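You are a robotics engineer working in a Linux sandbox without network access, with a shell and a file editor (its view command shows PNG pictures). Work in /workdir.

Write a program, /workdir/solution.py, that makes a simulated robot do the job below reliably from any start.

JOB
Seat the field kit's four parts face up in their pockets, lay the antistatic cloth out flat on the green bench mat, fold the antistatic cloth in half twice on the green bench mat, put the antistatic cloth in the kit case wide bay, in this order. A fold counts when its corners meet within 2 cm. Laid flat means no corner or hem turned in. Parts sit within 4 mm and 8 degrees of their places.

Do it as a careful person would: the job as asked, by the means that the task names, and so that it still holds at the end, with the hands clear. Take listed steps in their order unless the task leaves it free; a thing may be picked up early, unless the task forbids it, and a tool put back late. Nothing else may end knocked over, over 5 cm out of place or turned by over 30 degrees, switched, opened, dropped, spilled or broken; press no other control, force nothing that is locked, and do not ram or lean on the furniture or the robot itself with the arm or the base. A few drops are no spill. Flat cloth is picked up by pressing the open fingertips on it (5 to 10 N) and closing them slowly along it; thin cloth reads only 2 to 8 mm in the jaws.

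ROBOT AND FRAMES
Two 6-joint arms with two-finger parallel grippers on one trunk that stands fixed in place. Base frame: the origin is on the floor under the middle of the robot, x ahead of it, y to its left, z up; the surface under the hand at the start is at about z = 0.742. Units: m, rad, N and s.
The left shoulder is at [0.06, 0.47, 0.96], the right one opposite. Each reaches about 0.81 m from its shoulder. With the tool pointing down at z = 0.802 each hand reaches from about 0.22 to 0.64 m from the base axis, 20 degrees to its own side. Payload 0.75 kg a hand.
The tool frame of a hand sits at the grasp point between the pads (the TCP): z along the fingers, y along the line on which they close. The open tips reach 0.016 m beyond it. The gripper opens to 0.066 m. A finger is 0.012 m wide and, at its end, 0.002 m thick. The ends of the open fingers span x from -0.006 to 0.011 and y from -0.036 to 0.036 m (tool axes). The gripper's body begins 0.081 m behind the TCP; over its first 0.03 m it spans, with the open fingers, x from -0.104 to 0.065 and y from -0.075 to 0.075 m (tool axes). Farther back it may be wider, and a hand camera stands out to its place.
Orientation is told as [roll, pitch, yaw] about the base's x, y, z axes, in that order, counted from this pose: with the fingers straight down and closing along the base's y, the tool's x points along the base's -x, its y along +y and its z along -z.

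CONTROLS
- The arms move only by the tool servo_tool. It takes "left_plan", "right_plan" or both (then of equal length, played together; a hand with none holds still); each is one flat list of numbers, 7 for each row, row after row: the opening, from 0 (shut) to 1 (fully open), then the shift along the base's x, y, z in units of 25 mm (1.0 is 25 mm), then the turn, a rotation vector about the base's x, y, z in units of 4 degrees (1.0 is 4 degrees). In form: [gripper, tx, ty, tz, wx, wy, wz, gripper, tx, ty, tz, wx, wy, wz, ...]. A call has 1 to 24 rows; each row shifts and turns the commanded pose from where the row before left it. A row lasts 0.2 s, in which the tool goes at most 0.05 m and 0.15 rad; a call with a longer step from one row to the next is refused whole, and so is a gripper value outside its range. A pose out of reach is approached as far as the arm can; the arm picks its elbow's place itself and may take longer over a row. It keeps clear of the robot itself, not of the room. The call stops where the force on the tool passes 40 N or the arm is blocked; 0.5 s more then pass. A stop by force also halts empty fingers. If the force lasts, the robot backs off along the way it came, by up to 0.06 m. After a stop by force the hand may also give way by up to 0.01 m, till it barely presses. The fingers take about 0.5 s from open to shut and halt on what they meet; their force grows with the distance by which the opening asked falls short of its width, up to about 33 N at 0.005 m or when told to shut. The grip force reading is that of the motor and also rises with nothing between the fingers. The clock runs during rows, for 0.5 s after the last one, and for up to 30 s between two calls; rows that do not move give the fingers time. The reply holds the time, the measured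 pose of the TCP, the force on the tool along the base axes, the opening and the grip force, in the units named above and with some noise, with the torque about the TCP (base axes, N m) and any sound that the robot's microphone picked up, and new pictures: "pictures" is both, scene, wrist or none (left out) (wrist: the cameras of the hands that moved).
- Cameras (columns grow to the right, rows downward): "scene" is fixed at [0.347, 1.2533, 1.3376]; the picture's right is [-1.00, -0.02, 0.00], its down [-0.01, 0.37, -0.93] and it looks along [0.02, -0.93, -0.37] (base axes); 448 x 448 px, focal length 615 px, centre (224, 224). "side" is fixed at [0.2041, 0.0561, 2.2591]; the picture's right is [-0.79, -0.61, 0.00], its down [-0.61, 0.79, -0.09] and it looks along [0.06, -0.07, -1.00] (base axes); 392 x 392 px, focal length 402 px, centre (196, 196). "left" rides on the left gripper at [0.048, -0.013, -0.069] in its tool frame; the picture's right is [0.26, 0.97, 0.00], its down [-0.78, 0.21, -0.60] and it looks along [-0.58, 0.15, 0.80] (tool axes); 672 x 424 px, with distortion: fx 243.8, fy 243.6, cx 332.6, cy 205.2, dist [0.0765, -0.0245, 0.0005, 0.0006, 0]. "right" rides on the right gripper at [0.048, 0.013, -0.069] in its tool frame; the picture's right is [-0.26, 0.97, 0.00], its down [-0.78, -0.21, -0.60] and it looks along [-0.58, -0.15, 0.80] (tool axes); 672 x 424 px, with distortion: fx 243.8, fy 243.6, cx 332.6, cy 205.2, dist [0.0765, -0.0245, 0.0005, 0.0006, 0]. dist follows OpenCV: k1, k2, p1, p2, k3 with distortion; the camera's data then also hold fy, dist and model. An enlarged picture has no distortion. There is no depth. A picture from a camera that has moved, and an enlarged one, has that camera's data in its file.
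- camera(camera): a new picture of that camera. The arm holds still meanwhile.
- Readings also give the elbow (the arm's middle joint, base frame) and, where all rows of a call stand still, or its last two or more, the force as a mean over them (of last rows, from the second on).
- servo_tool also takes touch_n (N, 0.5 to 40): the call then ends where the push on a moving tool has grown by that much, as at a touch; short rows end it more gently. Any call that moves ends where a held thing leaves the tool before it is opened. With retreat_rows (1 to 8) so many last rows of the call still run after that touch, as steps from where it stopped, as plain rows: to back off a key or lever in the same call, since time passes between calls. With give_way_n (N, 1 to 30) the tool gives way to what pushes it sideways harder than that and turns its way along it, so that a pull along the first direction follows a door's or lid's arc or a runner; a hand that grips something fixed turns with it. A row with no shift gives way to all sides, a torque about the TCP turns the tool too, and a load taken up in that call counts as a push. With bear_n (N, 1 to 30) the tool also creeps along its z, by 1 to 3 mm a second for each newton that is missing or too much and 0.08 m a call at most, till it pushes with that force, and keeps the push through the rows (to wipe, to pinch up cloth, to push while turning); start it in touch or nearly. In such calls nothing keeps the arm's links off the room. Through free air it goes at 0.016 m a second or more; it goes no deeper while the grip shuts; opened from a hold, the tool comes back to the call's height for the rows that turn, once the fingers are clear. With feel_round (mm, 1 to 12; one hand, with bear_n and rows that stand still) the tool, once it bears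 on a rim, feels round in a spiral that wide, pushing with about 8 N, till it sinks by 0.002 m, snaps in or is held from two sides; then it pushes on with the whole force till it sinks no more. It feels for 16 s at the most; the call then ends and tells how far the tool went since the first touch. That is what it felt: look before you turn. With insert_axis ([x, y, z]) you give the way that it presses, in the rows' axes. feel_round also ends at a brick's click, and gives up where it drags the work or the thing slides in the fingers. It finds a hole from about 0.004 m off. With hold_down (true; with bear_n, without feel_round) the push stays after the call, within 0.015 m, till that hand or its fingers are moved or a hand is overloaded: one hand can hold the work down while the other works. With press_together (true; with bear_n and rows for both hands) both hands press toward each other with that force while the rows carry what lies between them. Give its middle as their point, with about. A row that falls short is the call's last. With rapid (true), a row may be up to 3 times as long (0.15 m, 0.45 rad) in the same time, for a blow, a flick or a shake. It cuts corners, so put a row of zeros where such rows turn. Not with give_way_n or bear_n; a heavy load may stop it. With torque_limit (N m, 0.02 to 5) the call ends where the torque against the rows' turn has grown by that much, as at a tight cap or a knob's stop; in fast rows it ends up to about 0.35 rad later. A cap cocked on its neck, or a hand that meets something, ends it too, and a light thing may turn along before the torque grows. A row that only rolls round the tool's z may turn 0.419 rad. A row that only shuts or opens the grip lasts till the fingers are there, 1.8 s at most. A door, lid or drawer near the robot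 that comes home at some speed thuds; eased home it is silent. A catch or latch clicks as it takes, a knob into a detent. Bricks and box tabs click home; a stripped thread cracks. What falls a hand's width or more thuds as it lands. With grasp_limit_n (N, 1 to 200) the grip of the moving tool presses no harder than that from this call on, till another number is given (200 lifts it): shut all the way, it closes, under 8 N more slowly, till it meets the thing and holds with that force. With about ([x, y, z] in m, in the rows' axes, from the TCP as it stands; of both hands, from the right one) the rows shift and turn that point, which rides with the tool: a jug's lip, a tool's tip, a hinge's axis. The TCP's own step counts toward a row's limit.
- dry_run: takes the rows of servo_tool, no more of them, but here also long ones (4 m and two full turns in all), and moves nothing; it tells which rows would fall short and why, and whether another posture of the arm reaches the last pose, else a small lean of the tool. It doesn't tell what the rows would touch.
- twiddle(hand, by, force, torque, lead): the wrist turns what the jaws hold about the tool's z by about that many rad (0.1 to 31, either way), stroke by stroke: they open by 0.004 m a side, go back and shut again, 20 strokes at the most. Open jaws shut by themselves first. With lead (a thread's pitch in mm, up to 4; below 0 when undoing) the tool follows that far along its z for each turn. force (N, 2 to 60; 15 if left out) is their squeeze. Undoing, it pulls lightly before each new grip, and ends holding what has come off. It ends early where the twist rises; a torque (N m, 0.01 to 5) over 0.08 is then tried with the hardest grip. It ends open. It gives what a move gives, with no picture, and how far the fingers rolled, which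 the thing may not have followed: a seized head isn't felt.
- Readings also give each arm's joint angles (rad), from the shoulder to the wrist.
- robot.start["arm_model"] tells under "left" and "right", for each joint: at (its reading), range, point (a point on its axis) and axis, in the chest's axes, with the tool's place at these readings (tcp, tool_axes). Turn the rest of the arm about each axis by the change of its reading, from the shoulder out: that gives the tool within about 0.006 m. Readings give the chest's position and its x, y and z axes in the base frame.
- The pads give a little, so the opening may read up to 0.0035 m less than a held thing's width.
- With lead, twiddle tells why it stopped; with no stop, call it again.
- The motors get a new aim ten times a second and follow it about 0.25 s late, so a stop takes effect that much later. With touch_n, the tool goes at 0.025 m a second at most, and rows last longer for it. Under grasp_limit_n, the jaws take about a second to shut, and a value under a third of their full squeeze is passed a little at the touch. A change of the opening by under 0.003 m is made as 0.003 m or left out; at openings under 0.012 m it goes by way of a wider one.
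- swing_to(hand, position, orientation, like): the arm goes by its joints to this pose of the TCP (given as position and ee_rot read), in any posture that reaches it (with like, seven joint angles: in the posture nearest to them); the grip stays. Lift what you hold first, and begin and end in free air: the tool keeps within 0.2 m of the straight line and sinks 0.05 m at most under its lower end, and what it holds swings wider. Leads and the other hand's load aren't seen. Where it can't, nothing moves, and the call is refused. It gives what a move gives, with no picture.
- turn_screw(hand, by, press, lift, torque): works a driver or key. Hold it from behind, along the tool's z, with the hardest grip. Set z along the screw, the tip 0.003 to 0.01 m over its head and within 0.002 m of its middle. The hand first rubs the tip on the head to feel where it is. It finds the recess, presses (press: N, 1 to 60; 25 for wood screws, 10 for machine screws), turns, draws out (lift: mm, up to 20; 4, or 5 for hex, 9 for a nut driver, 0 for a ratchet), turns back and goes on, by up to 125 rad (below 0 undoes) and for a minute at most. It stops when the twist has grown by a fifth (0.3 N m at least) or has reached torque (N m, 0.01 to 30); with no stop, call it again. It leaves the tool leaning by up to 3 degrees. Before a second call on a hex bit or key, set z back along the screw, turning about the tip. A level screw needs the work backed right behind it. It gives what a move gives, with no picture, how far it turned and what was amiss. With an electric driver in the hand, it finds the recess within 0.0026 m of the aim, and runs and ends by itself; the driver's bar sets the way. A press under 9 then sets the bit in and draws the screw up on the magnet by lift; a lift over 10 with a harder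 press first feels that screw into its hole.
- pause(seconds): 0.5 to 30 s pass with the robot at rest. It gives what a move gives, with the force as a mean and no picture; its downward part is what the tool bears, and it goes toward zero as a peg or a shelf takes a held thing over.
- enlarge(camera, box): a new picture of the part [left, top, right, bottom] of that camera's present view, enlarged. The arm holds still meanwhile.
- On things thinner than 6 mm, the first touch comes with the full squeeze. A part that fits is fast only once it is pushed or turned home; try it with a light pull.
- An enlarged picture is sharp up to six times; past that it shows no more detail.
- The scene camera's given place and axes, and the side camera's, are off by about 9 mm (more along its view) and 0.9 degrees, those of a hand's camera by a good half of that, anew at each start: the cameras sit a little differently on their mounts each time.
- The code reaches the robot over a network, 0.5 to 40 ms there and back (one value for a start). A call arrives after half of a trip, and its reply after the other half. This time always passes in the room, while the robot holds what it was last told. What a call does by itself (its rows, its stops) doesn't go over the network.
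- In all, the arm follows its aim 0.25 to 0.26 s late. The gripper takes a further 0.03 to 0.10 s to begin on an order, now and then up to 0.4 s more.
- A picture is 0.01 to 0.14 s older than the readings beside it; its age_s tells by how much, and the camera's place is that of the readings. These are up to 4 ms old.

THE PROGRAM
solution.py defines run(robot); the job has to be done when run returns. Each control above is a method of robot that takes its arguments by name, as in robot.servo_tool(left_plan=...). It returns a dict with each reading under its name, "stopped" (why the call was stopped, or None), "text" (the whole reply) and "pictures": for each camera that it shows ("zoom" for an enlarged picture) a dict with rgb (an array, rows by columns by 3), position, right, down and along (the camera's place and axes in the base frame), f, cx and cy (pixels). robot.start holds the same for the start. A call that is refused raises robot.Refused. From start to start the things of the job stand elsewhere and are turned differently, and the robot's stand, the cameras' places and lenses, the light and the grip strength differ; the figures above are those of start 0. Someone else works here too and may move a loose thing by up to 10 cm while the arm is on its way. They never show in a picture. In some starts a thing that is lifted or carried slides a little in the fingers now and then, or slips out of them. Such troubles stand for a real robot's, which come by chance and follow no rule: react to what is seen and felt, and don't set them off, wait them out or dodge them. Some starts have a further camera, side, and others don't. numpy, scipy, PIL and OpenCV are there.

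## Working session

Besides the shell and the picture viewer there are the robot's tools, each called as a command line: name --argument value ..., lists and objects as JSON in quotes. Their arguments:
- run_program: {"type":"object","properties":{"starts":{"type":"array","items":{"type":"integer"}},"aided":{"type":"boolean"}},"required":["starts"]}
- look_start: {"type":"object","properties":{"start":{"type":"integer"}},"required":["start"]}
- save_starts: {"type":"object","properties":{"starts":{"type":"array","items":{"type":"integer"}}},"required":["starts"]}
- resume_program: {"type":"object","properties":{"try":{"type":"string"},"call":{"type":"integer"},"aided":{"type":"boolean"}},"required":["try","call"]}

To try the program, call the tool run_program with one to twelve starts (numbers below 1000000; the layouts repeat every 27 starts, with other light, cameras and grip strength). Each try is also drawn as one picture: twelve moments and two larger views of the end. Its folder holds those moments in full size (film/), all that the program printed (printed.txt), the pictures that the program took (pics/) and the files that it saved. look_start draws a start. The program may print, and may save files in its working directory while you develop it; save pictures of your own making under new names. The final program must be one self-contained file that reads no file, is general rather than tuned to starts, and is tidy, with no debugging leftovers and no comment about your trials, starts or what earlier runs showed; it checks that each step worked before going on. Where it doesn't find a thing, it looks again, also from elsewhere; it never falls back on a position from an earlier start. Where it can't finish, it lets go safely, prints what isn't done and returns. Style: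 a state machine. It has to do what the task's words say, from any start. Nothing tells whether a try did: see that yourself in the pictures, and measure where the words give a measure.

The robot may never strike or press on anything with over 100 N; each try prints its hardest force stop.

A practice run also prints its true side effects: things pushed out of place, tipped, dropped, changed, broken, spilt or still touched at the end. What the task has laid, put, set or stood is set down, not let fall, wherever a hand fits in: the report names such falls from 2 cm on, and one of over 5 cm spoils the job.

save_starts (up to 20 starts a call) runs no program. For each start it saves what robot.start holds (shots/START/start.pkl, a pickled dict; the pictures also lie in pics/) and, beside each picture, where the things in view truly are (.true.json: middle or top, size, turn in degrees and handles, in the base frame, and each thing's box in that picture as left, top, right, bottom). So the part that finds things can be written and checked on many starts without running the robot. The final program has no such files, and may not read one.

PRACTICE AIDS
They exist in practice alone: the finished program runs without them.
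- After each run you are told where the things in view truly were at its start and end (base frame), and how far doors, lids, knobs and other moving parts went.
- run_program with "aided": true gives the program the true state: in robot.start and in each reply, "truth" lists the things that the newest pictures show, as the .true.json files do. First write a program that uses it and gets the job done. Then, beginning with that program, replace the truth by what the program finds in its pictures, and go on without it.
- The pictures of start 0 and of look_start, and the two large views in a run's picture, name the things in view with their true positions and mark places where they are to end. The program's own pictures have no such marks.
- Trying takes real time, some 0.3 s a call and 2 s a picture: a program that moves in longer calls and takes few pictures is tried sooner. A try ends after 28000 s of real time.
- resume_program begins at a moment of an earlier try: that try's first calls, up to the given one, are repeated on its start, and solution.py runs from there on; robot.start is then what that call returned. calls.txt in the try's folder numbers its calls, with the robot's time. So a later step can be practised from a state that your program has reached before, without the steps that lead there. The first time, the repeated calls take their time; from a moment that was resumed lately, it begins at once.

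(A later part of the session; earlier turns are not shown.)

```bash
cd /workdir && cat src/70_fold.py
```

```text
# ---------------------------------------------------------------- folding

def ridge(centre, across, opening):
    return Pinch(centre - across * opening / 2, across, opening, 0.0)


def fold_once(rig, mat, shape):
    """Pinches up the cloth's middle line at both sides, lets the halves hang together and lays them down."""
    near_left, near_right, far_right, far_left = shape.corners()
    middles = {rig.left: (near_left + far_left) / 2, rig.right: (near_right + far_right) / 2}
    along = unit(middles[rig.left] - middles[rig.right])
    held = take_up(rig, mat, {
        arm: [ridge(middles[arm] - arm.side * inset * along + X.bias * left_of(along), -left_of(along), opening) for inset, opening in X.ridges]
        for arm in rig.arms})
    if not held:
        raise Trouble("the cloth's middle can't be pinched up")
    pair = Pair(rig, mat, held)
    pair.span += X.stretch
    depth = CLOTH_SIDE / 2 - np.mean([pinch.opening for pinch in held.values()]) / 2
    tow = max(mat.right + CLOTH_SIDE - X.over - X.lefty, 0)
    last = np.array([mat.near + 0.178 + X.slant * tow, mat.right + CLOTH_SIDE / 2 - X.over])
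    log('held', [held[arm].held - middles[arm] for arm in rig.arms], [arm.gap for arm in rig.arms])
    stations = [(last - [ahead, 0], depth * height + 0.012, np.pi / 2) for ahead, height in X.lay]
    pair.carry([(pair.centre, 0.1, pair.angle), (pair.centre, depth + 0.04, pair.angle), (stations[0][0], depth + 0.04, np.pi / 2)], 0.1)
    rig.grip({arm: 0 for arm in rig.arms}, 4)
    log('hang', K())  # dev
    pair.carry(stations, 0.08)
    log('laid', K())  # dev
    let_go(rig, rig.arms, (0.5, 0))
    return last - [depth / 2, 0]


def best_path(scores, toll):
    """The column in each row along the connected path with the highest sum; each step aside costs the toll."""
    totals, steps = scores[0], []
    for row in scores[1:]:
        choices = np.stack([np.r_[-np.inf, totals[:-1]] - toll, totals, np.r_[totals[1:], -np.inf] - toll])
        steps.append(choices.argmax(0) - 1)
        totals = choices.max(0) + row
    path = [totals.argmax()]
    for step in steps[::-1]:
        path.append(path[-1] + step[path[-1]])
    return np.array(path[::-1])


def layer_edges(view, mat, start, along, inward):
    """How far inward of a line the cloth's outline and its top layer's edge run.

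    Seen aslant from outside, the top layer begins with a sharp rise in brightness. Where an edge arches
    up it seems farther in, so its outermost stretches count.
    """
    depths = np.arange(-0.03, 0.075, 0.0005)
    places = start + np.arange(0, 0.07, 0.001)[:, None, None] * along + depths[:, None] * inward
    rgb, shown = view.colours(np.dstack([places, np.full(places.shape[:2], mat.level + 0.003)]))
    cloth = shrink(cloth_mask(rgb) & shown, 1)
    rims, rows = cloth.argmax(1), np.arange(len(cloth))
    usable = cloth.any(1) & shown[rows, np.maximum(rims - 6, 0)] & shown[rows, np.minimum(rims + 40, len(depths) - 1)]
    if usable.sum() < 20:
        raise Trouble("the cloth's edge isn't in view")
    bright = np.log(smooth(rgb[..., 0], 1.0) + 5)
    rise = np.roll(bright, -2, 1) - np.roll(bright, 2, 1)
    rise -= np.maximum(np.minimum(np.roll(rise, 6, 1), np.roll(rise, -6, 1)), 0)
    rise = np.clip(rise, -0.05, 0.15) * (np.cumsum(cloth, 1) > 6) * shrink(shown & cloth, 4)
    rise[:, -8:] = 0
    path = best_path(rise, 0.03)
    edges = np.where(gaussian_filter1d(rise[rows, path], 6) > X.band, path, rims)
    W.dbg = rgb, rims, path, gaussian_filter1d(rise[rows, path], 6), edges  # dev
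    return [np.percentile(depths[found[usable]], 30) for found in (rims, edges)]


def corner_pose(arm, mat, corner, ways):
    """A pose from which the hand's camera sees a corner aslant from outside."""
    axes = tool_axes(heading(ways.sum(0)), 0.4)
    eye = at(corner + 0.01 * ways.sum(0), mat.level) - 0.2 * axes @ unit([-0.18, 0, 1])
    return eye + axes @ (arm.TIP - arm.mount[0]), axes


def corner_layers(rig, mat, corners, ways):
    """How far inside each hand's corner the outline and the top layer lie, along both ways in."""
    for arm in corners:
        arm.opening = FULL_OPENING
    rig.travel({arm: corner_pose(arm, mat, corners[arm], ways[arm]) for arm in corners})
    found = {}
    for arm, corner in corners.items():
        view, (up, across) = rig.look(arm), ways[arm]
        first = layer_edges(view, mat, corner + 0.025 * across, across, up)
        second = layer_edges(view, mat, corner + (max(first[1], 0) + 0.012) * up, up, across)
        found[arm] = np.array([first, second]).T
        log('layers', arm.name, found[arm].ravel() * 1e3, corner, up, K())
    return found


def rub(rig, mat, strokes):
    """Presses each hand's fingertips lightly on a spot of the top layer and slides it by a shift."""
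    poses = {arm: within_reach(arm, at(spot, mat.level + 0.014), arm.yaw, mat) for arm, (spot, _) in strokes.items()}
    for arm in strokes:
        arm.opening = 0.014
    rig.move({arm: [(tip + 0.03 * UP, axes), (tip, axes)] for arm, (tip, axes) in poses.items()}, 0.12)
    rig.settle(poses, 0.003, 2)
    rig.move({arm: [(tip - 0.014 * UP, axes)] for arm, (tip, axes) in poses.items()}, 0.03)
    rig.grip({arm: arm.opening for arm in strokes}, 6, bear_n=X.rub)
    start, led = {arm: arm.pose()[0] for arm in strokes}, {arm: np.zeros(3) for arm in strokes}

    def slid(arm):
        return (arm.pose()[0] - start[arm]) * [1, 1, 0]
    for _ in range(14):
        behind = {arm: at(shift, 0) - slid(arm) for arm, (_, shift) in strokes.items()}
        leads = {arm: rest * min(0.8, 0.006 / np.linalg.norm(rest)) for arm, rest in behind.items()
                 if rest[:2] @ unit(strokes[arm][1]) > 0.0015}
        if not leads or rig.shift({arm: [(arm.opening, lead / 2)] * 2 for arm, lead in leads.items()}, bear_n=X.rub):
            break
        for arm, lead in leads.items():
            led[arm] += lead
    for arm in strokes: log('rub', arm.name, strokes[arm][1] * 1e3, slid(arm) * 1e3, led[arm] * 1e3, (start[arm] - poses[arm][0]) * 1e3)  # dev
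    rig.shift({arm: [(arm.opening, 0.7 * (slid(arm) - led[arm]) + 0.004 * UP)] + [(arm.opening, 0.012 * UP)] * 3 for arm in strokes})


def even_out(rig, mat, corners, along):
    """Draws the strip's top layer out till it lies on the lower one at the given hands' corners.

    A top layer that hides the lower one is first drawn back. Returns the outline's and the top layer's
    corner at each hand, or None if they don't come to meet.
    """
    up, both = -left_of(along), len(corners) == 2
    ways = {arm: np.array([up, -arm.side * along]) for arm in corners}
    uncoverings = {arm: 2 for arm in corners}
    for _ in range(9):
        found = corner_layers(rig, mat, corners, ways)
        short, inset = ({arm: np.diff(found[arm][:, way])[0] for arm in corners} for way in (0, 1))
        slant = both * sum(arm.side * short[arm] for arm in corners)
        aside = both * (-1.15 * sum(arm.side * inset[arm] for arm in corners) - X.aside)
        for arm in corners:
            arm.yaw = heading(ways[arm].sum(0))
        hidden = [arm for arm in corners if short[arm] < 0.0035 and uncoverings[arm] > 0]
        if hidden:
            rub(rig, mat, {arm: (corners[arm] + [0.115, 0.035] @ ways[arm], 0.01 * up) for arm in hidden})
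            uncoverings = {arm: uncoverings[arm] - (arm in hidden) for arm in corners}
        elif max(short.values()) < (X.even if both else 0.011) and abs(aside) < X.even2:
            return {arm: corners[arm] + found[arm] @ ways[arm] for arm in corners}
        else:
            pulls = {arm: 0.85 * max(short[arm] - X.shy, 0) + 0.15 * arm.side * slant for arm in corners}
            rub(rig, mat, {arm: (corners[arm] + (found[arm][1] + 0.03) @ ways[arm], (arm.side * 0.001 - aside) * along - pulls[arm] * up)
                           for arm in corners})
            uncoverings = {arm: int(np.hypot(pulls[arm], aside) > 0.011) for arm in corners}
    return None


def fold_again(rig, mat, corners):
    """Takes both layers at the strip's open right corner and swings that half over onto the left one.

    The end juts over the mat's edge, so the outer finger gets below the lower layer. The swing runs low and
    wide, which keeps the far corner from rolling under, and the hand leans into it so as not to kink the cloth.
    Returns the packet's open corner and the ways along its edges from there.
    """
    left, arm = rig.arms
    near_left, near_right = corners[left][0], corners[arm][0]
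    inward = unit(near_left - near_right)
    along = -left_of(inward)
    bite = max(X.bite2, 0.006 - MAT_HALF[1] - mat.to_local(near_right)[1])
    pinches = [Pinch(near_right + (X.inset2 + more) * along, inward, bite + more / 2, X.margin2, X.drop) for more in (0, 0.008, 0.016)]
    log('overhang', -MAT_HALF[1] - mat.to_local(near_right)[1], near_right, near_left, K())
    X.force = X.force2  # dev
    held = take_up(rig, mat, {arm: pinches}, 0.015, TWO_LAYERS)
    X.force = 5; rig.robot.camera(camera='right'); log('taken', arm.gap, K())  # dev
    if not held:
        raise Trouble("the strip's end can't be taken up")
    grasp = held[arm]
    inset = (grasp.spot - near_right) @ along
    tow = -max(near_left[1] - X.lefty, 0.01) * (inward + X.slant * along)
    start = grasp.held + tow
    rig.move({arm: [(at(start, mat.level + 0.025), grasp.pose[1])]}, 0.06)
    evened = even_out(rig, mat, {left: near_left + tow}, inward)
    if not evened:
        raise Trouble("the strip's layers have shifted")
    near_left = evened[left].mean(0)
    rig.travel({left: parked(left)})
    inward = unit(near_left + inset * along - start)
    along = -left_of(inward)
    goal = near_left + inset * along - (grasp.bite - X.out2) * inward

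    def station(share, aside, height, swing, lean):
        return within_reach(arm, at(start + share * (goal - start) + aside * along, mat.level + height),
                            heading(along) + swing, mat, [(direction(heading(inward) + swing), lean)])
    for step in X.arc:
        if rig.move({arm: [station(*step)]}, 0.08) or arm.gap < EMPTY_JAWS:
            raise Trouble("the strip's end didn't come along")
        log('arc', step[0], arm.gap, 'lean %.2f' % (-arm.pose()[1][:2, 2] @ direction(heading(inward) + step[3])), K()); step[0] > X.show and scene_zoom(rig, at(near_left + 0.08 * along - 0.1 * inward, mat.level + 0.03), 0.3)  # dev
    rig.settle({arm: station(*X.arc[-1])}, 0.0015, 4)
    log('placed', arm.pose()[0], goal, K())
    withdraw(rig, arm)
    log('open', K())
    uncurl(rig, mat, arm, near_left, inward, X.brush)
    rig.travel({arm: parked(arm)})
    return near_left, np.array([along, -inward])


def corners_meet(rig, mat, corner, ways):
    """Whether the packet's top layer reaches its open corner."""
    rim, top = corner_layers(rig, mat, {rig.left: corner}, {rig.left: ways})[rig.left]
    log('AFTER', np.r_[rim, top] * 1e3); zoom(rig, rig.left, corner + 0.03 * ways.sum(0), 0.1)  # dev
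    return distance(rim, top) < 0.024


def uncurl(rig, mat, arm, corner, outward, height):
    """One finger skids away from the packet's open corner, holding the other just high enough to brush it flat."""
    arm.opening = FULL_OPENING
    tip = at(corner + (0.014 - FULL_OPENING / 2) * outward - X.side * left_of(outward), mat.level + 0.008)
    pose = within_reach(arm, tip, heading(outward) - np.pi / 2, mat, [(outward, height / FULL_OPENING)])
    rig.move({arm: [(tip + lift * UP, pose[1]) for lift in (0.06, 0.015)]}, 0.15)
    rig.settle({arm: (tip + 0.012 * UP, pose[1])}, 0.002, 3)
    rig.move({arm: [(tip - 0.004 * UP, pose[1])]}, 0.03)
    rig.grip({arm: FULL_OPENING}, 6, bear_n=X.rub)
    for _ in range(3):
        log('uncurl', (arm.pose()[0] - tip) * 1e3, 'rise %.4f' % (-FULL_OPENING * arm.pose()[1][:2, 2] @ outward), K())
        astray = cross(outward, arm.pose()[0] - tip) * left_of(outward)
        rig.shift({arm: [(FULL_OPENING, at(0.02 * outward - astray, 0) / 4)] * 4}, bear_n=X.rub)
    log('uncurl', (arm.pose()[0] - tip) * 1e3, 'rise %.4f' % (-FULL_OPENING * arm.pose()[1][:2, 2] @ outward), K())
    rig.shift({arm: [(FULL_OPENING, 0.012 * UP)] * 4})


def crease_pinches(shape, pointing):
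    """Pinches on the middle of the packet's side that faces about this way."""
    corners = shape.corners()
    one, other = max(zip(corners, np.roll(corners, -1, 0)), key=lambda side: cross(direction(pointing), unit(side[1] - side[0])))
    return [Pinch(shape.edge_near((one + other) / 2)[0], left_of(other - one), bite, 0.008) for bite in (X.biteC, X.biteC + 0.008)]


def bring_round(rig, mat, pinches):
    """Raises the packet's second crease and swings it round towards the left hand. Returns where the packet then lies.

    The packet turns about a point near its inner rear corner, so that all of it is drawn and none is pushed.
    """
    arm = rig.right
    held = take_up(rig, mat, {arm: pinches}, 0.025)
    if not held:
        raise Trouble("the packet can't be taken up")
    start, inward = held[arm].held, held[arm].inward
    pivot = start + 0.147 * inward - X.pivot * left_of(inward)
    pivot[1] = min(pivot[1], mat.left - 0.175)
    ways = np.linspace(heading(-inward), X.most, 25)
    stations = [(way, 0.13, X.low) for way in ways] + [(X.most, 0.145, 0.035), (X.most, 0.152, 0.012)]
    poses = [within_reach(arm, at(pivot + ahead * direction(way) - X.pivot * left_of(direction(way)), mat.level + height),
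                          arm.yaw + way - ways[0], mat, [(-left_of(direction(way)), X.bank * (height > 0.02))], direction(way))
             for way, ahead, height in stations]
    for part in (poses[:8], poses[8:16], poses[16:25], poses[25:]):
        if rig.move({arm: part}, 0.07) or arm.gap < EMPTY_JAWS:
            raise Trouble("the packet didn't come along")
        log('round', K(), part[-1][0], arm.pose()[0], arm.pose()[1][:, 2]); X.show < 1 and scene_zoom(rig, at(pivot, mat.level + 0.03), 0.4)  # dev
    let_go(rig, [arm], 0.3 * direction(X.most), 0.03)
    return poses[-1][0][:2] - 0.06 * direction(X.most)


def stow(rig, mat, shape, pinches):
    """Takes the packet by its second crease and draws it low over the case's rim into the bay."""
    arm = rig.left
    held = take_up(rig, mat, {arm: pinches})
    if not held:
        raise Trouble("the packet can't be taken up")
    log('stow', K())  # dev
    start, bay, way = held[arm].held, mat.case.to_base(BAY_CENTRE), mat.case.axes[:, 1]
    goal = bay + direction(heading(way) - 0.05) * (distance(start, shape.corners().mean(0)) + 0.008)
    twist, length = wrap(heading(way) - heading(-held[arm].inward)), (goal - start) @ way
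    stations = [(start + 0.04 * (goal - start), X.high, 0), (goal - 0.6 * length * way, X.high, 0.6), (goal - 0.3 * length * way, X.high, 0.9),
                (goal - 0.02 * way, 0.05, 1), (goal, 0.02, 1)]
    for point, height, share in stations:
        yaw = arm.yaw + share * twist
        pose = within_reach(arm, at(point, mat.level + height), yaw, mat, [(-direction(yaw), held[arm].tilt)])
        if rig.move({arm: [pose]}, 0.08) or arm.gap < EMPTY_JAWS:
            raise Trouble("the packet didn't come along")
        log('stow', K()); X.show < 1 and scene_zoom(rig, at(point, mat.level) - [0, 0.05, 0], 0.4)  # dev
    let_go(rig, [arm], 0.3 * way, 0.02)
    return bay


def is_strip(shape):
    return 0.42 < shape.cover < 0.56


def is_packet(shape):
    return 0.22 < shape.cover < 0.31 and shape.length < 0.28


def lies_in_bay(shape, mat):
    beyond = outside(mat.case, shape.points, BAY_HALF, BAY_CENTRE)
    log('bay?', beyond.max(), np.mean(beyond < 0.002))
    return np.mean(beyond < 0.002) > 0.85 or distance(shape.centre, mat.case.to_base(BAY_CENTRE)) < 0.02
```

```bash
cd /workdir && cat src/50_pinch.py
```

```text
# ---------------------------------------------------------------- taking up cloth

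GRIPPER_BODY = np.array([[x, y * side, -0.097] for x, y in ((-0.104, 0.04), (0.0, 0.075), (0.065, 0.05)) for side in (1, -1)])
LEAST_HAND_GAP = 0.012
EMPTY_JAWS = 0.0012
TWO_LAYERS = 0.00195
KIT_HEIGHT = 0.042


def leaned(axes, towards, angle):
    """The tool with its body leaning towards a level direction."""
    return turn(np.cross(UP, at(unit(towards), 0)) * angle) @ axes


def outside(frame, points, half, centre=0.0):
    """How far the points lie outside an oblong; negative within it."""
    return (abs(frame.to_local(points)[..., :2] - centre) - half).max(-1)


def headroom(mat, tip, axes):
    """How far the gripper's body stays above the bench, and above the case with the parts in it."""
    points = tip + GRIPPER_BODY @ axes.T
    over_case = outside(mat.case, points, CASE.size[:2] / 2) < 0.025
    over_parts = mat.case.to_local(points)[:, 0] < BAY_CENTRE[0] - BAY_HALF + 0.01
    return (points[:, 2] - mat.level - over_case * np.where(over_parts, KIT_HEIGHT, CASE.size[2])).min()


def bare_for_fingers(mat, points):
    return bool(np.all((outside(mat.case, points, CASE.size[:2] / 2) > 0.012) | (outside(mat.case, points, BAY_HALF, BAY_CENTRE) < -0.012)))


def within_reach(arm, tip, yaw, mat, leans=(), forwards=None):
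    """The pose nearest to the wanted one that the arm reaches with the gripper's body clear."""
    bearing = arm.bearing(tip)
    outwards = direction(bearing)
    changes = sorted(itertools.product(np.arange(-0.6, 1.5, 0.05), (0, 0.3, 0.6, 1.0)), key=lambda c: abs(c[0]) + c[1])
    for shortfall in np.arange(0, 0.4, 0.01):
        for tilt, untwist in changes:
            axes = tool_axes(bearing + np.clip(yaw - bearing, untwist - 2.9, 2.9 - untwist))
            for towards, angle in (*leans, (-(outwards if forwards is None else forwards), tilt)):
                axes = leaned(axes, towards, angle)
            point = tip - at(outwards, 0) * shortfall
            rise = max(0, 0.008 - headroom(mat, point, axes))
            if rise < 0.012 + shortfall and arm.reaches(point + rise * UP, axes):
                return point + rise * UP, axes
    raise Trouble("the %s hand can't get there" % arm.name)


def shifted(arm, shift):
    """The tool's pose moved by the shift, leaning back or falling short as its reach demands."""
    tip, axes = arm.pose()
    outwards = direction(arm.bearing(tip))
    for shortfall, tilt in itertools.product(np.arange(0, 0.1, 0.01), np.arange(0, 0.3, 0.05)):
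        pose = tip + shift - at(outwards, 0) * shortfall, leaned(axes, -outwards, tilt)
        if arm.reaches(*pose):
            return pose
    return tip + shift, axes


class Pinch:
    """Cloth is taken at an edge: the inner finger lands a bite inside it and the outer one a margin outside.

    With a margin the outer finger sweeps the edge up, with all its layers, while the inner one stays put.
    Without one both fingers stand on the cloth and gather its top layer.
    """

    def __init__(self, edge, inward, bite, margin=0.006, drop=0.0):
        self.edge, self.inward, self.bite, self.margin = edge, unit(inward), bite, margin
        self.scoops, self.drop = margin > 0, drop
        self.opening = self.yaw = self.tilt = self.closing = self.pose = self.held = self.spot = self.depth = None

    def plan(self, arm, mat, lean=0.0):
        """Finds a pose with both fingertips on the level and room to press. Tells whether there is one."""
        bearing = arm.bearing(self.edge)
        off_line = wrap(bearing - heading(self.inward) - np.pi / 2, np.pi)
        choices = itertools.product(np.arange(0, min(0.7, abs(off_line)) + 0.01, 0.1),
                                    np.arange(lean, 0.76, 0.05))
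        for twist, tilt in sorted(choices, key=lambda choice: 2 * choice[0] + choice[1]):
            self.yaw = bearing - off_line + twist * np.sign(off_line)
            self.closing = direction(heading(self.inward) + twist * np.sign(off_line))
            margin = self.margin + 0.005 * np.tan(twist) * self.scoops
            self.opening = self.bite + margin
            tip, axes = at(self.edge + self.closing * (self.bite - margin) / 2, mat.level), tool_axes(self.yaw, tilt)
            if (all(arm.reaches(tip + axes[:, 2] * depth, axes) for depth in (0.02, -0.05))
                    and arm.joints_for(tip, axes)[2] > 0.62 and headroom(mat, tip, axes) > 0.006
                    and bare_for_fingers(mat, self.edge + np.outer([-margin, self.bite], self.closing))):
                self.pose, self.tilt = (tip + 0.006 * UP, leaned(axes, -self.closing, self.roll(0))), tilt
                return True
        return False

    def roll(self, share):
        """The lean that keeps the outer finger on the mat when this share of the opening is closed."""
        if self.drop:
            return (self.drop if self.opening * (1 - share) > self.bite - X.caught else X.after) / self.opening
        return self.scoops * min((X.thick - X.sink * share) / (self.opening * (1 - share) + 0.002), X.maxroll)

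    def roll_rows(self, arm, angle, shift=np.zeros(3), count=2):
        spin = np.cross(at(self.closing, 0), UP) * angle
        return [(arm.opening, (shift + 1e-4 * UP - np.cross(spin, self.pose[1] @ arm.TIP)) / count, spin / count)] * count

    def slide(self):
        return at(self.closing, 0) * self.opening / 2 * self.scoops


def plan_pinches(rig, mat, pinches):
    """Plans the pinches so that the two grippers stay apart. Tells whether that works."""
    for lean in np.arange(0, 0.72, 0.05):
        if not all(pinch.plan(arm, mat, lean) for arm, pinch in pinches.items()):
            return False
        poses = [[(pinches[arm].pose[0] + shift, pinches[arm].pose[1]) for shift in (0.03 * UP, pinches[arm].slide())]
                 if arm in pinches else [arm.pose()] for arm in rig.arms]
        if min(hand_gap(*pair) for pair in itertools.product(*poses)) > LEAST_HAND_GAP:
            return True
    return False


def close_on_cloth(rig, pinches):
    """Presses the open fingers down, then in turns slides each tool as its pinch asks and shuts it a little."""
    force = X.force
    start = {arm: arm.pose()[0] for arm in pinches}
    rig.grip({arm: arm.opening for arm in pinches}, 7, bear_n=force)
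    pressed = {arm: arm.pose()[0] for arm in pinches}  # dev
    led = {arm: np.zeros(3) for arm in pinches}
    count = int(np.ceil(max(pinch.opening for pinch in pinches.values()) / X.step))
    track = {arm: [] for arm in pinches}  # dev

    def slid(arm):
        return (arm.pose()[0] - start[arm]) * [1, 1, 0]
    for step in range(count - 1):
        for attempt in range(X.attempts):
            rows = {}
            for arm, pinch in pinches.items():
                way = at(pinch.closing, 0)
                behind = pinch.slide() * (step + 1) / (count - 0.5) - slid(arm)
                lead = np.clip(behind @ way, 0, 0.006) * way + X.across * (behind - (behind @ way) * way)
                if attempt and np.linalg.norm(lead) < 0.002:
                    continue
                lead += way * X.lead * pinch.scoops * (step == 0)
                led[arm] += lead
                roll = pinch.roll((step + 0.5) / count) - pinch.roll(max(step - 0.5, 0) / count)
                rows[arm] = pinch.roll_rows(arm, roll * (not attempt), lead)
            if rows and rig.shift(rows, bear_n=force):
                led = {arm: slid(arm) for arm in pinches}
                rig.grip({arm: arm.opening for arm in pinches}, 4, bear_n=force)
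        rig.shift({arm: [(pinch.opening * (1 - (step + 1) / count) * (step < count - 2), np.zeros(3))]
                   for arm, pinch in pinches.items()}, **X.pics)
        for arm in pinches: track[arm].append(int(round(slid(arm)[:2] @ pinches[arm].closing * 1e3)))  # dev
    for arm, pinch in pinches.items():
        pinch.held = arm.pose()[0][:2]
        pinch.spot = start[arm][:2] + pinch.closing * pinch.opening / 2
        pinch.depth = (pinch.spot - pinch.edge) @ pinch.closing
        log('slid', arm.name, (pressed[arm] - start[arm])[:2] @ pinch.closing, slid(arm)[:2] @ pinch.closing, pinch.opening / 2, 'across', cross(pinch.closing, slid(arm)), X.force, X.thick, pinch.depth, track[arm])
    rig.shift({arm: [(0, at(0.6 * (slid(arm) - led[arm]), 0.008))] + [(0, 3e-5 * UP)] * 2 for arm in pinches})


def take_up(rig, mat, choices, lift=0.035, least_gap=EMPTY_JAWS):
    """Tries each arm's pinches in turn till all hold cloth. Returns the pinches that hold, or None."""
    waiting, held = {arm: list(pinches) for arm, pinches in choices.items()}, {}
    heights = 0.09, 0.025
    while waiting and all(waiting.values()):
        pinches = {arm: rest.pop(0) for arm, rest in waiting.items()}
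        if X.vary: X.force, X.thick = X.vary()  # dev
        if not plan_pinches(rig, mat, pinches):
            log('no pose')
            break

        def above(height):
            return {arm: (pinch.pose[0] + height * UP, pinch.pose[1]) for arm, pinch in pinches.items()}
        for arm, pinch in pinches.items():
            arm.opening, arm.yaw = pinch.opening, pinch.yaw
            draw([(pinch.pose[0][:2], arm.yaw, pinch.opening)])
        if rig.move({arm: [above(height)[arm] for height in heights] for arm in pinches}, 0.2):
            break
        heights = 0.025,
        rig.settle(above(0.018), 0.002, 2)
        rig.move({arm: [pose] for arm, pose in above(0).items()}, 0.06)
        rig.settle(above(0), 0.0015, 4)
        close_on_cloth(rig, pinches)
        rig.move({arm: [(at(pinch.held, mat.level + lift), pinch.pose[1])] for arm, pinch in pinches.items()}, 0.06)
        for arm, pinch in pinches.items():
            log('P', arm.name, 'scoop' if pinch.scoops else 'ridge', pinch.bite, 'tilt %.2f' % np.arccos(-pinch.pose[1][2, 2]), arm.gap, 'OK' if arm.gap > EMPTY_JAWS else 'fail')
            if arm.gap > least_gap:
                held[arm] = pinch
                del waiting[arm]
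    if waiting:
        let_go(rig, list(choices))
        return None
    return held


def let_go(rig, arms, away=(0.0, 0.0), opening=0.028, clear=0.012):
    """Opens the fingers while drawing them away from the cloth's edge, and lifts the hands once they are clear of it."""
    for arm in arms:
        arm.opening = opening
    rig.move({arm: [shifted(arm, at(away, 0) * 0.012)] for arm in arms}, 0.03)
    rig.grip({arm: opening for arm in arms})
    rig.move({arm: [shifted(arm, at(away, 0) * clear + height * UP) for height in (0.02, 0.07)] for arm in arms}, 0.12)


def withdraw(rig, arm, opening=0.02):
    """Lets go with a leaning hand: the upper finger lifts, then both slide back along their own length."""
    axes = arm.pose()[1]
    arm.opening = opening
    rig.move({arm: [shifted(arm, axes[:, 1] * np.sign(axes[2, 1]) * opening / 2)]}, 0.03)
    rig.move({arm: [shifted(arm, -0.025 * axes[:, 2])]}, 0.05)
    rig.move({arm: [shifted(arm, 0.07 * UP)]}, 0.12)


class Pair:
    """Both hands with cloth between them, moved as one. Its angle is that of the line from right to left."""

    def __init__(self, rig, mat, held):
        self.rig, self.mat = rig, mat
        left, right = (held[arm].held for arm in rig.arms)
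        self.centre, self.span = (left + right) / 2, distance(left, right)
        self.angle = np.pi / 2 + wrap(heading(left - right) - np.pi / 2)
        self.twists = {arm: arm.yaw - self.angle for arm in rig.arms}

    def poses(self, centre, height, angle, pitch=(0.0, 0.0), splay=(0.0, 0.0), turns=(0.0, 0.0)):
        """Pitch leans the tools' bodies to the left of the line; splay leans them apart, more so where needed."""
        along = direction(angle)
        for more in np.arange(0, 1.0, 0.1):
            poses = {arm: within_reach(arm, at(centre + along * arm.side * self.span / 2, self.mat.level + height),
                                       angle + self.twists[arm] + own_turn, self.mat,
                                       [(along * arm.side, own_splay + more), (left_of(along), own_pitch)])
                     for arm, own_pitch, own_splay, own_turn in zip(self.rig.arms, pitch, splay, turns)}
            if hand_gap(*poses.values()) > LEAST_HAND_GAP:
                return poses
        raise Trouble("the hands have no room side by side")

    def carry(self, stations, speed):
        poses = [self.poses(*station) for station in stations]
        stop = self.rig.move({arm: [pose[arm] for pose in poses] for arm in self.rig.arms}, speed)
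        if stop:
            raise Trouble("carrying the cloth: " + stop)
        if min(arm.gap for arm in self.rig.arms) < EMPTY_JAWS:
            raise Trouble("the cloth slipped out of a hand")

    def arrive(self, *station):
        poses = self.poses(*station)
        self.rig.move({arm: [pose] for arm, pose in poses.items()}, 0.05)
        self.rig.settle(poses, 0.0015, 4)


def put_cloth_down(rig, mat):
    """Whatever cloth the hands still hold is brought over the mat, lowered and let go."""
    holding = [arm for arm in rig.arms if arm.opening == 0 and arm.gap > EMPTY_JAWS]
    empty = [arm for arm in rig.arms if arm not in holding]
    for arm in empty:
        arm.opening = FULL_OPENING
        rig.move({arm: [shifted(arm, 0.06 * UP)]})
        rig.move({arm: [parked(arm)]})
    if holding:
        tips = np.array([arm.pose()[0] for arm in holding])
        middle = tips.mean(0)
        over = at(np.clip(middle[:2], mat.centre - [0.1, 0.1], mat.centre + [0.0, 0.05]), middle[2]) - middle
        for shift in (over, (mat.level + 0.025 - tips[:, 2].min()) * UP):
            rig.move({arm: [shifted(arm, shift)] for arm in holding}, 0.1)
        let_go(rig, holding)
```

```bash
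cd /workdir && cat src/60_flatten.py; sed -n '/^class Rig/,$p' src/30_rig.py
```

```text
# ---------------------------------------------------------------- laying the cloth flat

def tip_pinches(tip, bite=0.028):
    return [Pinch(tip.point, tip.inward, bite), Pinch(tip.point, tip.inward, bite + 0.014)]


def top_layer_pinches(tip):
    return [Pinch(tip.point, tip.inward, 0.04 + inset, -inset) for inset in (0.004, 0.012, 0.02)]


def edge_pinches(shape, index, bites=(0.02, 0.028, 0.038)):
    return [Pinch(*shape.edge(index), bite) for bite in bites]


def assign_hands(rig, mat, one, other):
    """Which hand takes which list of pinches, or None if neither way works."""
    for left, right in sorted([(one, other), (other, one)], key=lambda pair: pair[1][0].edge[1] - pair[0][0].edge[1]):
        if (abs(wrap(heading(left[0].edge - right[0].edge) - np.pi / 2)) < 1.7
                and plan_pinches(rig, mat, {rig.left: left[0], rig.right: right[0]})):
            return {rig.left: left, rig.right: right}
    return None


def hem_holds(rig, mat, shape, luck):
    """Two-handed holds on the straight edges that leave a square corner, the most promising first."""
    holds = []
    for tip, sense in itertools.product([tip for tip in shape.tips if tip.square], (1, -1)):
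        last, end = shape.straight_from(tip, sense)
        length, bow = distance(tip.point, shape.point(last)), shape.bow(tip.index, last)
        if not 0.23 < length < 0.37:
            continue
        whole = bool(end and end.square and length > 0.31)
        inset = sense * (8 if whole else 10)
        hands = assign_hands(rig, mat, edge_pinches(shape, tip.index + inset),
                             tip_pinches(end) if end and end.angle < 1.3 else edge_pinches(shape, last - inset))
        if hands:
            skew = abs(wrap(heading(tip.point - shape.point(last)) - np.pi / 2, np.pi))
            holds.append((min(length, 0.335) + 0.04 * whole - bow - 0.04 * skew + luck.normal(0, 0.005), hands, whole and skew < 0.5))
    return [hold[1:] for hold in sorted(holds, key=lambda hold: -hold[0])]


def diagonal_hold(rig, mat, shape):
    """For cloth drawn out long: its leading end, and a hem a little way from the trailing corner."""
    if shape.length < 0.37 or len(shape.tips) < 2:
        return None
    ends = max(itertools.combinations(shape.tips, 2), key=lambda pair: distance(pair[0].point, pair[1].point))
    trailing, leading = sorted(ends, key=lambda tip: tip.point[1])
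    if not 1.0 < trailing.angle < 2.0:
        return None
    steps = max((shape.straight_from(trailing, sense)[0] - trailing.index for sense in (1, -1)), key=abs)
    index = trailing.index + np.sign(steps) * int(np.clip(abs(steps) - 3, 16, 40))
    return assign_hands(rig, mat, tip_pinches(leading), edge_pinches(shape, index))


def outlying_tip(rig, mat, shape, luck):
    """A corner that sticks out of the heap and that the right hand can take."""
    drawn = shape.centre[1] > mat.right
    tips = sorted(shape.tips, key=lambda tip: tip.angle - 6 * distance(tip.point, shape.centre)
                  + 8 * tip.point[1] * drawn + luck.normal(0, 0.25))
    tips += [Tip(index, *shape.edge(index), np.pi) for index in luck.integers(len(shape.points), size=12)]
    return next((tip for tip in tips if tip.point[1] > mat.right - 0.24 and tip_pinches(tip)[0].plan(rig.right, mat)), None)


def side_tip(rig, mat, shape):
    """The corner farthest from the long axis of drawn-out cloth, if the right hand can take it."""
    if shape.length < 0.37 or len(shape.tips) < 3:
        return None
    one, other = max(itertools.combinations([tip.point for tip in shape.tips], 2), key=lambda pair: distance(*pair))
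    tip = max(shape.tips, key=lambda tip: abs(cross(other - one, tip.point - one)))
    return tip if top_layer_pinches(tip)[0].plan(rig.right, mat) else None


def fetch_back(rig, mat, shape, luck):
    """Cloth that lies beyond the right hand's reach is lifted by the left and laid on the mat."""
    arm = rig.left
    spots = shape.centre + luck.normal(0, 0.03, (30, 2))
    pinches = [Pinch(spot, left_of(direction(arm.bearing(spot))), 0.05, -0.005) for spot in spots if shape.holds(spot)]
    if not take_up(rig, mat, {arm: [pinch for pinch in pinches if pinch.plan(arm, mat)][:3]}):
        raise Trouble("the cloth can't be taken up")
    start, end = arm.pose()[0][:2], mat.centre + [-0.1, 0.02]
    if rig.move({arm: [within_reach(arm, at(point, mat.level + height), arm.yaw, mat) for point, height in
                       ((start, 0.15), (start, 0.33), (end + [0, 0.06], 0.33), (end + [0, 0.03], 0.15), (end, 0.03))]}, 0.15):
        raise Trouble("the cloth is caught")
    let_go(rig, [arm])
    return end


def draw_out(rig, mat, tip, pinches):
    """Lifts the cloth by one corner and draws it out over the mat, so that another corner trails."""
    arm = rig.right
    if not take_up(rig, mat, {arm: pinches}):
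        return tip.point
    start, first_yaw = arm.pose()[0][:2], arm.yaw
    yaw = 0.5 + wrap(first_yaw + np.pi / 2 - heading(tip.inward) - 0.5, np.pi)
    top, end = mat.centre + [-0.09, -0.36], mat.centre + [-0.09, 0.18]

    def through(stations):
        return {arm: [within_reach(arm, at(point, mat.level + height), turned, mat) for point, height, turned in stations]}
    stop = rig.move(through([(start, 0.15, first_yaw), ((start + top) / 2, 0.33, (first_yaw + yaw) / 2), (top, 0.46, yaw)]), 0.2)
    stop = stop or rig.grip({arm: 0}, 3) or rig.move(through(
        [(top + (end - top) * 0.87 * share, 0.45 - 0.41 * share, yaw) for share in (0.25, 0.5, 0.75, 1)] + [(end, 0.012, yaw)]), 0.15)
    if stop:
        raise Trouble("drawing the cloth out: " + stop)
    let_go(rig, [arm], (0, 1))
    return mat.centre + [-0.09, -0.05]


def hang(pair, centre, height):
    """Lifts the cloth clear of the bench and brings it square to the robot above the given point."""
    pair.carry([(pair.centre + (centre - pair.centre) * share, min(level, height), pair.angle + (np.pi / 2 - pair.angle) * share)
                for share, level in ((0.05, 0.13), (0.3, 0.25), (0.65, height), (1, height))], 0.17)
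    pair.rig.grip({arm: 0 for arm in pair.rig.arms}, 3)


def lay_out(rig, mat, hands, depth, backwards=False):
    """Hangs the cloth from both hands and lays it down, drawing it smooth. Tells whether it was taken up."""
    held = take_up(rig, mat, hands)
    if not held:
        return False
    pair = Pair(rig, mat, held)
    y = mat.left - 0.025 - max(CLOTH_SIDE, pair.span + 0.02) / 2
    first, last = (mat.near + depth + 0.07, mat.near + 0.045) if backwards else (mat.near - 0.005, mat.near + depth + 0.015)
    hang(pair, np.array([first, y]), depth + 0.05)
    stations = [(0, depth + 0.01), (0.3, depth * 0.73)]
    stations += [(0.6, depth * 0.38), (0.88, 0.04), (1, 0.012)] if backwards else [(0.6, depth * 0.48), (0.88, 0.08), (1, 0.04)]
    pair.carry([(np.array([first + (last - first) * share, y]), height, np.pi / 2) for share, height in stations], 0.12)
    let_go(rig, rig.arms, (np.sign(last - first), 0))
    return True


def lies_flat(shape, mat, leeway):
    """Whether the outline is the full square, on the mat. Leeway, from 0 to 1, allows for ripples and raised corners."""
    corners = shape.corners()
    sides = np.linalg.norm(corners - np.roll(corners, 1, 0), axis=1)
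    missing = max(np.linalg.norm(shape.points - corner, axis=1).min() for corner in corners)
    overhang = (abs(mat.to_local(corners)) - MAT_HALF).max()
    log('flat?', shape.cover, sides, missing, overhang)
    return (shape.cover > 0.955 - 0.022 * leeway and sides.min() > CLOTH_SIDE - 0.015 - 0.008 * leeway
            and missing < 0.011 + 0.01 * leeway and overhang < 0.004)


class Spreader:
    """Chooses and does the next move that opens the cloth further."""

    def __init__(self, rig, mat):
        self.rig, self.mat, self.luck = rig, mat, np.random.default_rng(0)
        self.best, self.idle, self.backwards, self.slanted, self.hemmed = 0.0, 0, False, False, False

    def step(self, shape):
        """Returns where the cloth should lie afterwards."""
        rig, mat = self.rig, self.mat
        if shape.points[:, 1].max() > mat.left + 0.08:
            return fetch_back(rig, mat, shape, self.luck)
        self.idle = 0 if shape.cover > min(self.best + 0.04, 0.8) else self.idle + 1
        self.best = max(self.best, shape.cover)
        holds = hem_holds(rig, mat, shape, self.luck) if shape.cover > (0.56 if self.hemmed else 0.38) else []
        diagonal = None if holds or shape.cover < max(0.42 * self.slanted, 0.56 * self.hemmed) else diagonal_hold(rig, mat, shape)
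        self.slanted = bool(diagonal)
        if self.idle > 3 or not (holds or diagonal):
            doubled = self.idle > 1 or self.hemmed and shape.cover < 0.56
            self.best, self.idle = (0.0, 0) if self.idle > 3 else (self.best, self.idle)
            self.hemmed, tip = False, doubled and side_tip(rig, mat, shape)
            if tip:
                tag('side')  # dev
                self.best, self.idle = 0.0, 0
                return draw_out(rig, mat, tip, top_layer_pinches(tip))
            tag('drag')  # dev
            tip = outlying_tip(rig, mat, shape, self.luck)
            if tip is None:
                return fetch_back(rig, mat, shape, self.luck)
            return draw_out(rig, mat, tip, tip_pinches(tip) + top_layer_pinches(tip)[1:2])
        hands, clean = holds[0] if holds else (diagonal, False)
        self.hemmed = bool(holds)
        self.backwards = clean and shape.cover > 0.88 and not self.backwards
        tag('back' if self.backwards else 'hem' if holds else 'kite')  # dev
        laid = lay_out(rig, mat, hands, CLOTH_SIDE - 0.02 if holds else 0.28, self.backwards)
        return mat.centre + [-0.05, 0] if laid else shape.centre

    def unfold(self, shape):
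        """Opens a poor fold by lifting the top layer at its open corner."""
        self.best, self.idle, self.backwards = 0.0, 0, False
        tip = min(shape.tips, key=lambda tip: distance(tip.point, shape.corners()[1]))
        tag('unfold')  # dev
        return draw_out(self.rig, self.mat, tip, top_layer_pinches(tip))
class Rig:
    """Both arms and the calls that move them."""

    ROW_TIME = 0.2
    MOST_ROWS = 24

    def __init__(self, robot):
        self.robot = robot
        self.left, self.right = Arm("left", robot.start), Arm("right", robot.start)
        self.arms = self.left, self.right

    def play(self, poses, **options):
        """Plays equally long lists of poses (None: stand still). Returns why it stopped, or None."""
        done, setbacks = 0, 0
        while done < len(next(iter(poses.values()))):
            plans = {arm.name + "_plan": arm.rows(path[done:done + self.MOST_ROWS], arm.opening)
                     for arm, path in poses.items()}
            reply = self.robot.servo_tool(**plans, **options)
            for arm in self.arms:
                arm.read(reply)
            if not reply["stopped"]:
                short = re.search(r"out of reach[^\n]*? row (\d+)", reply["text"])
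                if short: log('SHORT', reply["text"][short.start():][:170].split('\n')[0].replace('approached as far as the arm can', ''))  # dev
                done += int(short.group(1)) if short else self.MOST_ROWS
                continue
            row = re.search(r"in row (\d+)", reply["stopped"])
            setbacks += 1
            if not row or setbacks > 2 or "left the tool" not in reply["stopped"]:
                return reply["stopped"]
            done += int(row.group(1)) - 1
        return None

    def shift(self, steps, **options):
        """Plays plain rows, each an opening, a shift and perhaps a turn of the commanded pose."""
        def row(opening, shift, spin=np.zeros(3)):
            return [float(value) for value in (opening / FULL_OPENING, *(shift / 0.025), *(spin / np.radians(4)))]
        reply = self.robot.servo_tool(**options, **{arm.name + "_plan": sum((row(*step) for step in rows), [])
                                                    for arm, rows in steps.items()})
        for arm in self.arms:
            arm.read(reply)
        for arm, rows in steps.items():
            arm.opening = rows[-1][0]
        return reply["stopped"]

    def move(self, paths, speed=0.18, **options):
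        """Moves the given arms together through their waypoints, in straight lines."""
        poses = {arm: [] for arm in paths}
        last = {arm: arm.pose() for arm in paths}
        for goals in zip(*paths.values()):
            steps = {arm: (goal[0] - last[arm][0], turn_vector(goal[1] @ last[arm][1].T))
                     for arm, goal in zip(paths, goals)}
            count = max(int(np.ceil(max(np.linalg.norm(shift) / (speed * self.ROW_TIME), np.linalg.norm(spin) / 0.12, 1)))
                        for shift, spin in steps.values())
            for (arm, (shift, spin)), goal in zip(steps.items(), goals):
                tip, axes = last[arm]
                poses[arm] += [(tip + shift * s, turn(spin * s) @ axes) for s in np.arange(1, count + 1) / count]
                last[arm] = goal
        return self.play(poses, **options)

    def travel(self, goals, speed=0.22):
        """A move through free air. After a stop the hands rise a little and try once more."""
        if self.move({arm: [goal] for arm, goal in goals.items()}, speed):
            steps = {arm: 0.03 * (UP - at(direction(arm.bearing(arm.pose()[0])), 0)) for arm in goals}
            self.move({arm: [(arm.pose()[0] + step, arm.pose()[1])] for arm, step in steps.items()})
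            stop = self.move({arm: [goal] for arm, goal in goals.items()}, speed / 2)
            if stop:
                raise Trouble("on the way: " + stop)

    def settle(self, goals, within=0.0015, tries=5):
        """Corrects what friction leaves between the tools and their goals."""
        for _ in range(tries):
            astray = {arm: [goal] for arm, goal in goals.items() if self.miss(arm, goal) > within}
            if not astray or self.move(astray):
                break

    def creep(self, arm, tip, ways):
        """Goes the last millimetres only forwards along the ways, so that no joint turns back against its friction."""
        for _ in range(10):
            left = np.maximum(ways @ (tip - arm.pose()[0]), 0)
            left *= left > [X.close, X.close, 0.001]
            if not left.any() or self.shift({arm: [(arm.opening, 0.6 * left @ ways)]}):
                break
        return tip - arm.pose()[0]

    @staticmethod
    def miss(arm, goal):
        tip, axes = arm.pose()
        return max(np.linalg.norm(goal[0] - tip), 0.08 * np.linalg.norm(turn_vector(goal[1] @ axes.T)))

    def grip(self, openings, rows=1, **options):
        for arm, opening in openings.items():
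            arm.opening = float(np.clip(opening, 0, FULL_OPENING))
        return self.play({arm: [None] * rows for arm in openings}, **options)

    def picture(self, arm):
        self.grip({arm: arm.opening})
        return self.robot.camera(camera=arm.name)["pictures"][arm.name]

    def look(self, arm):
        return arm.view(self.picture(arm))
```

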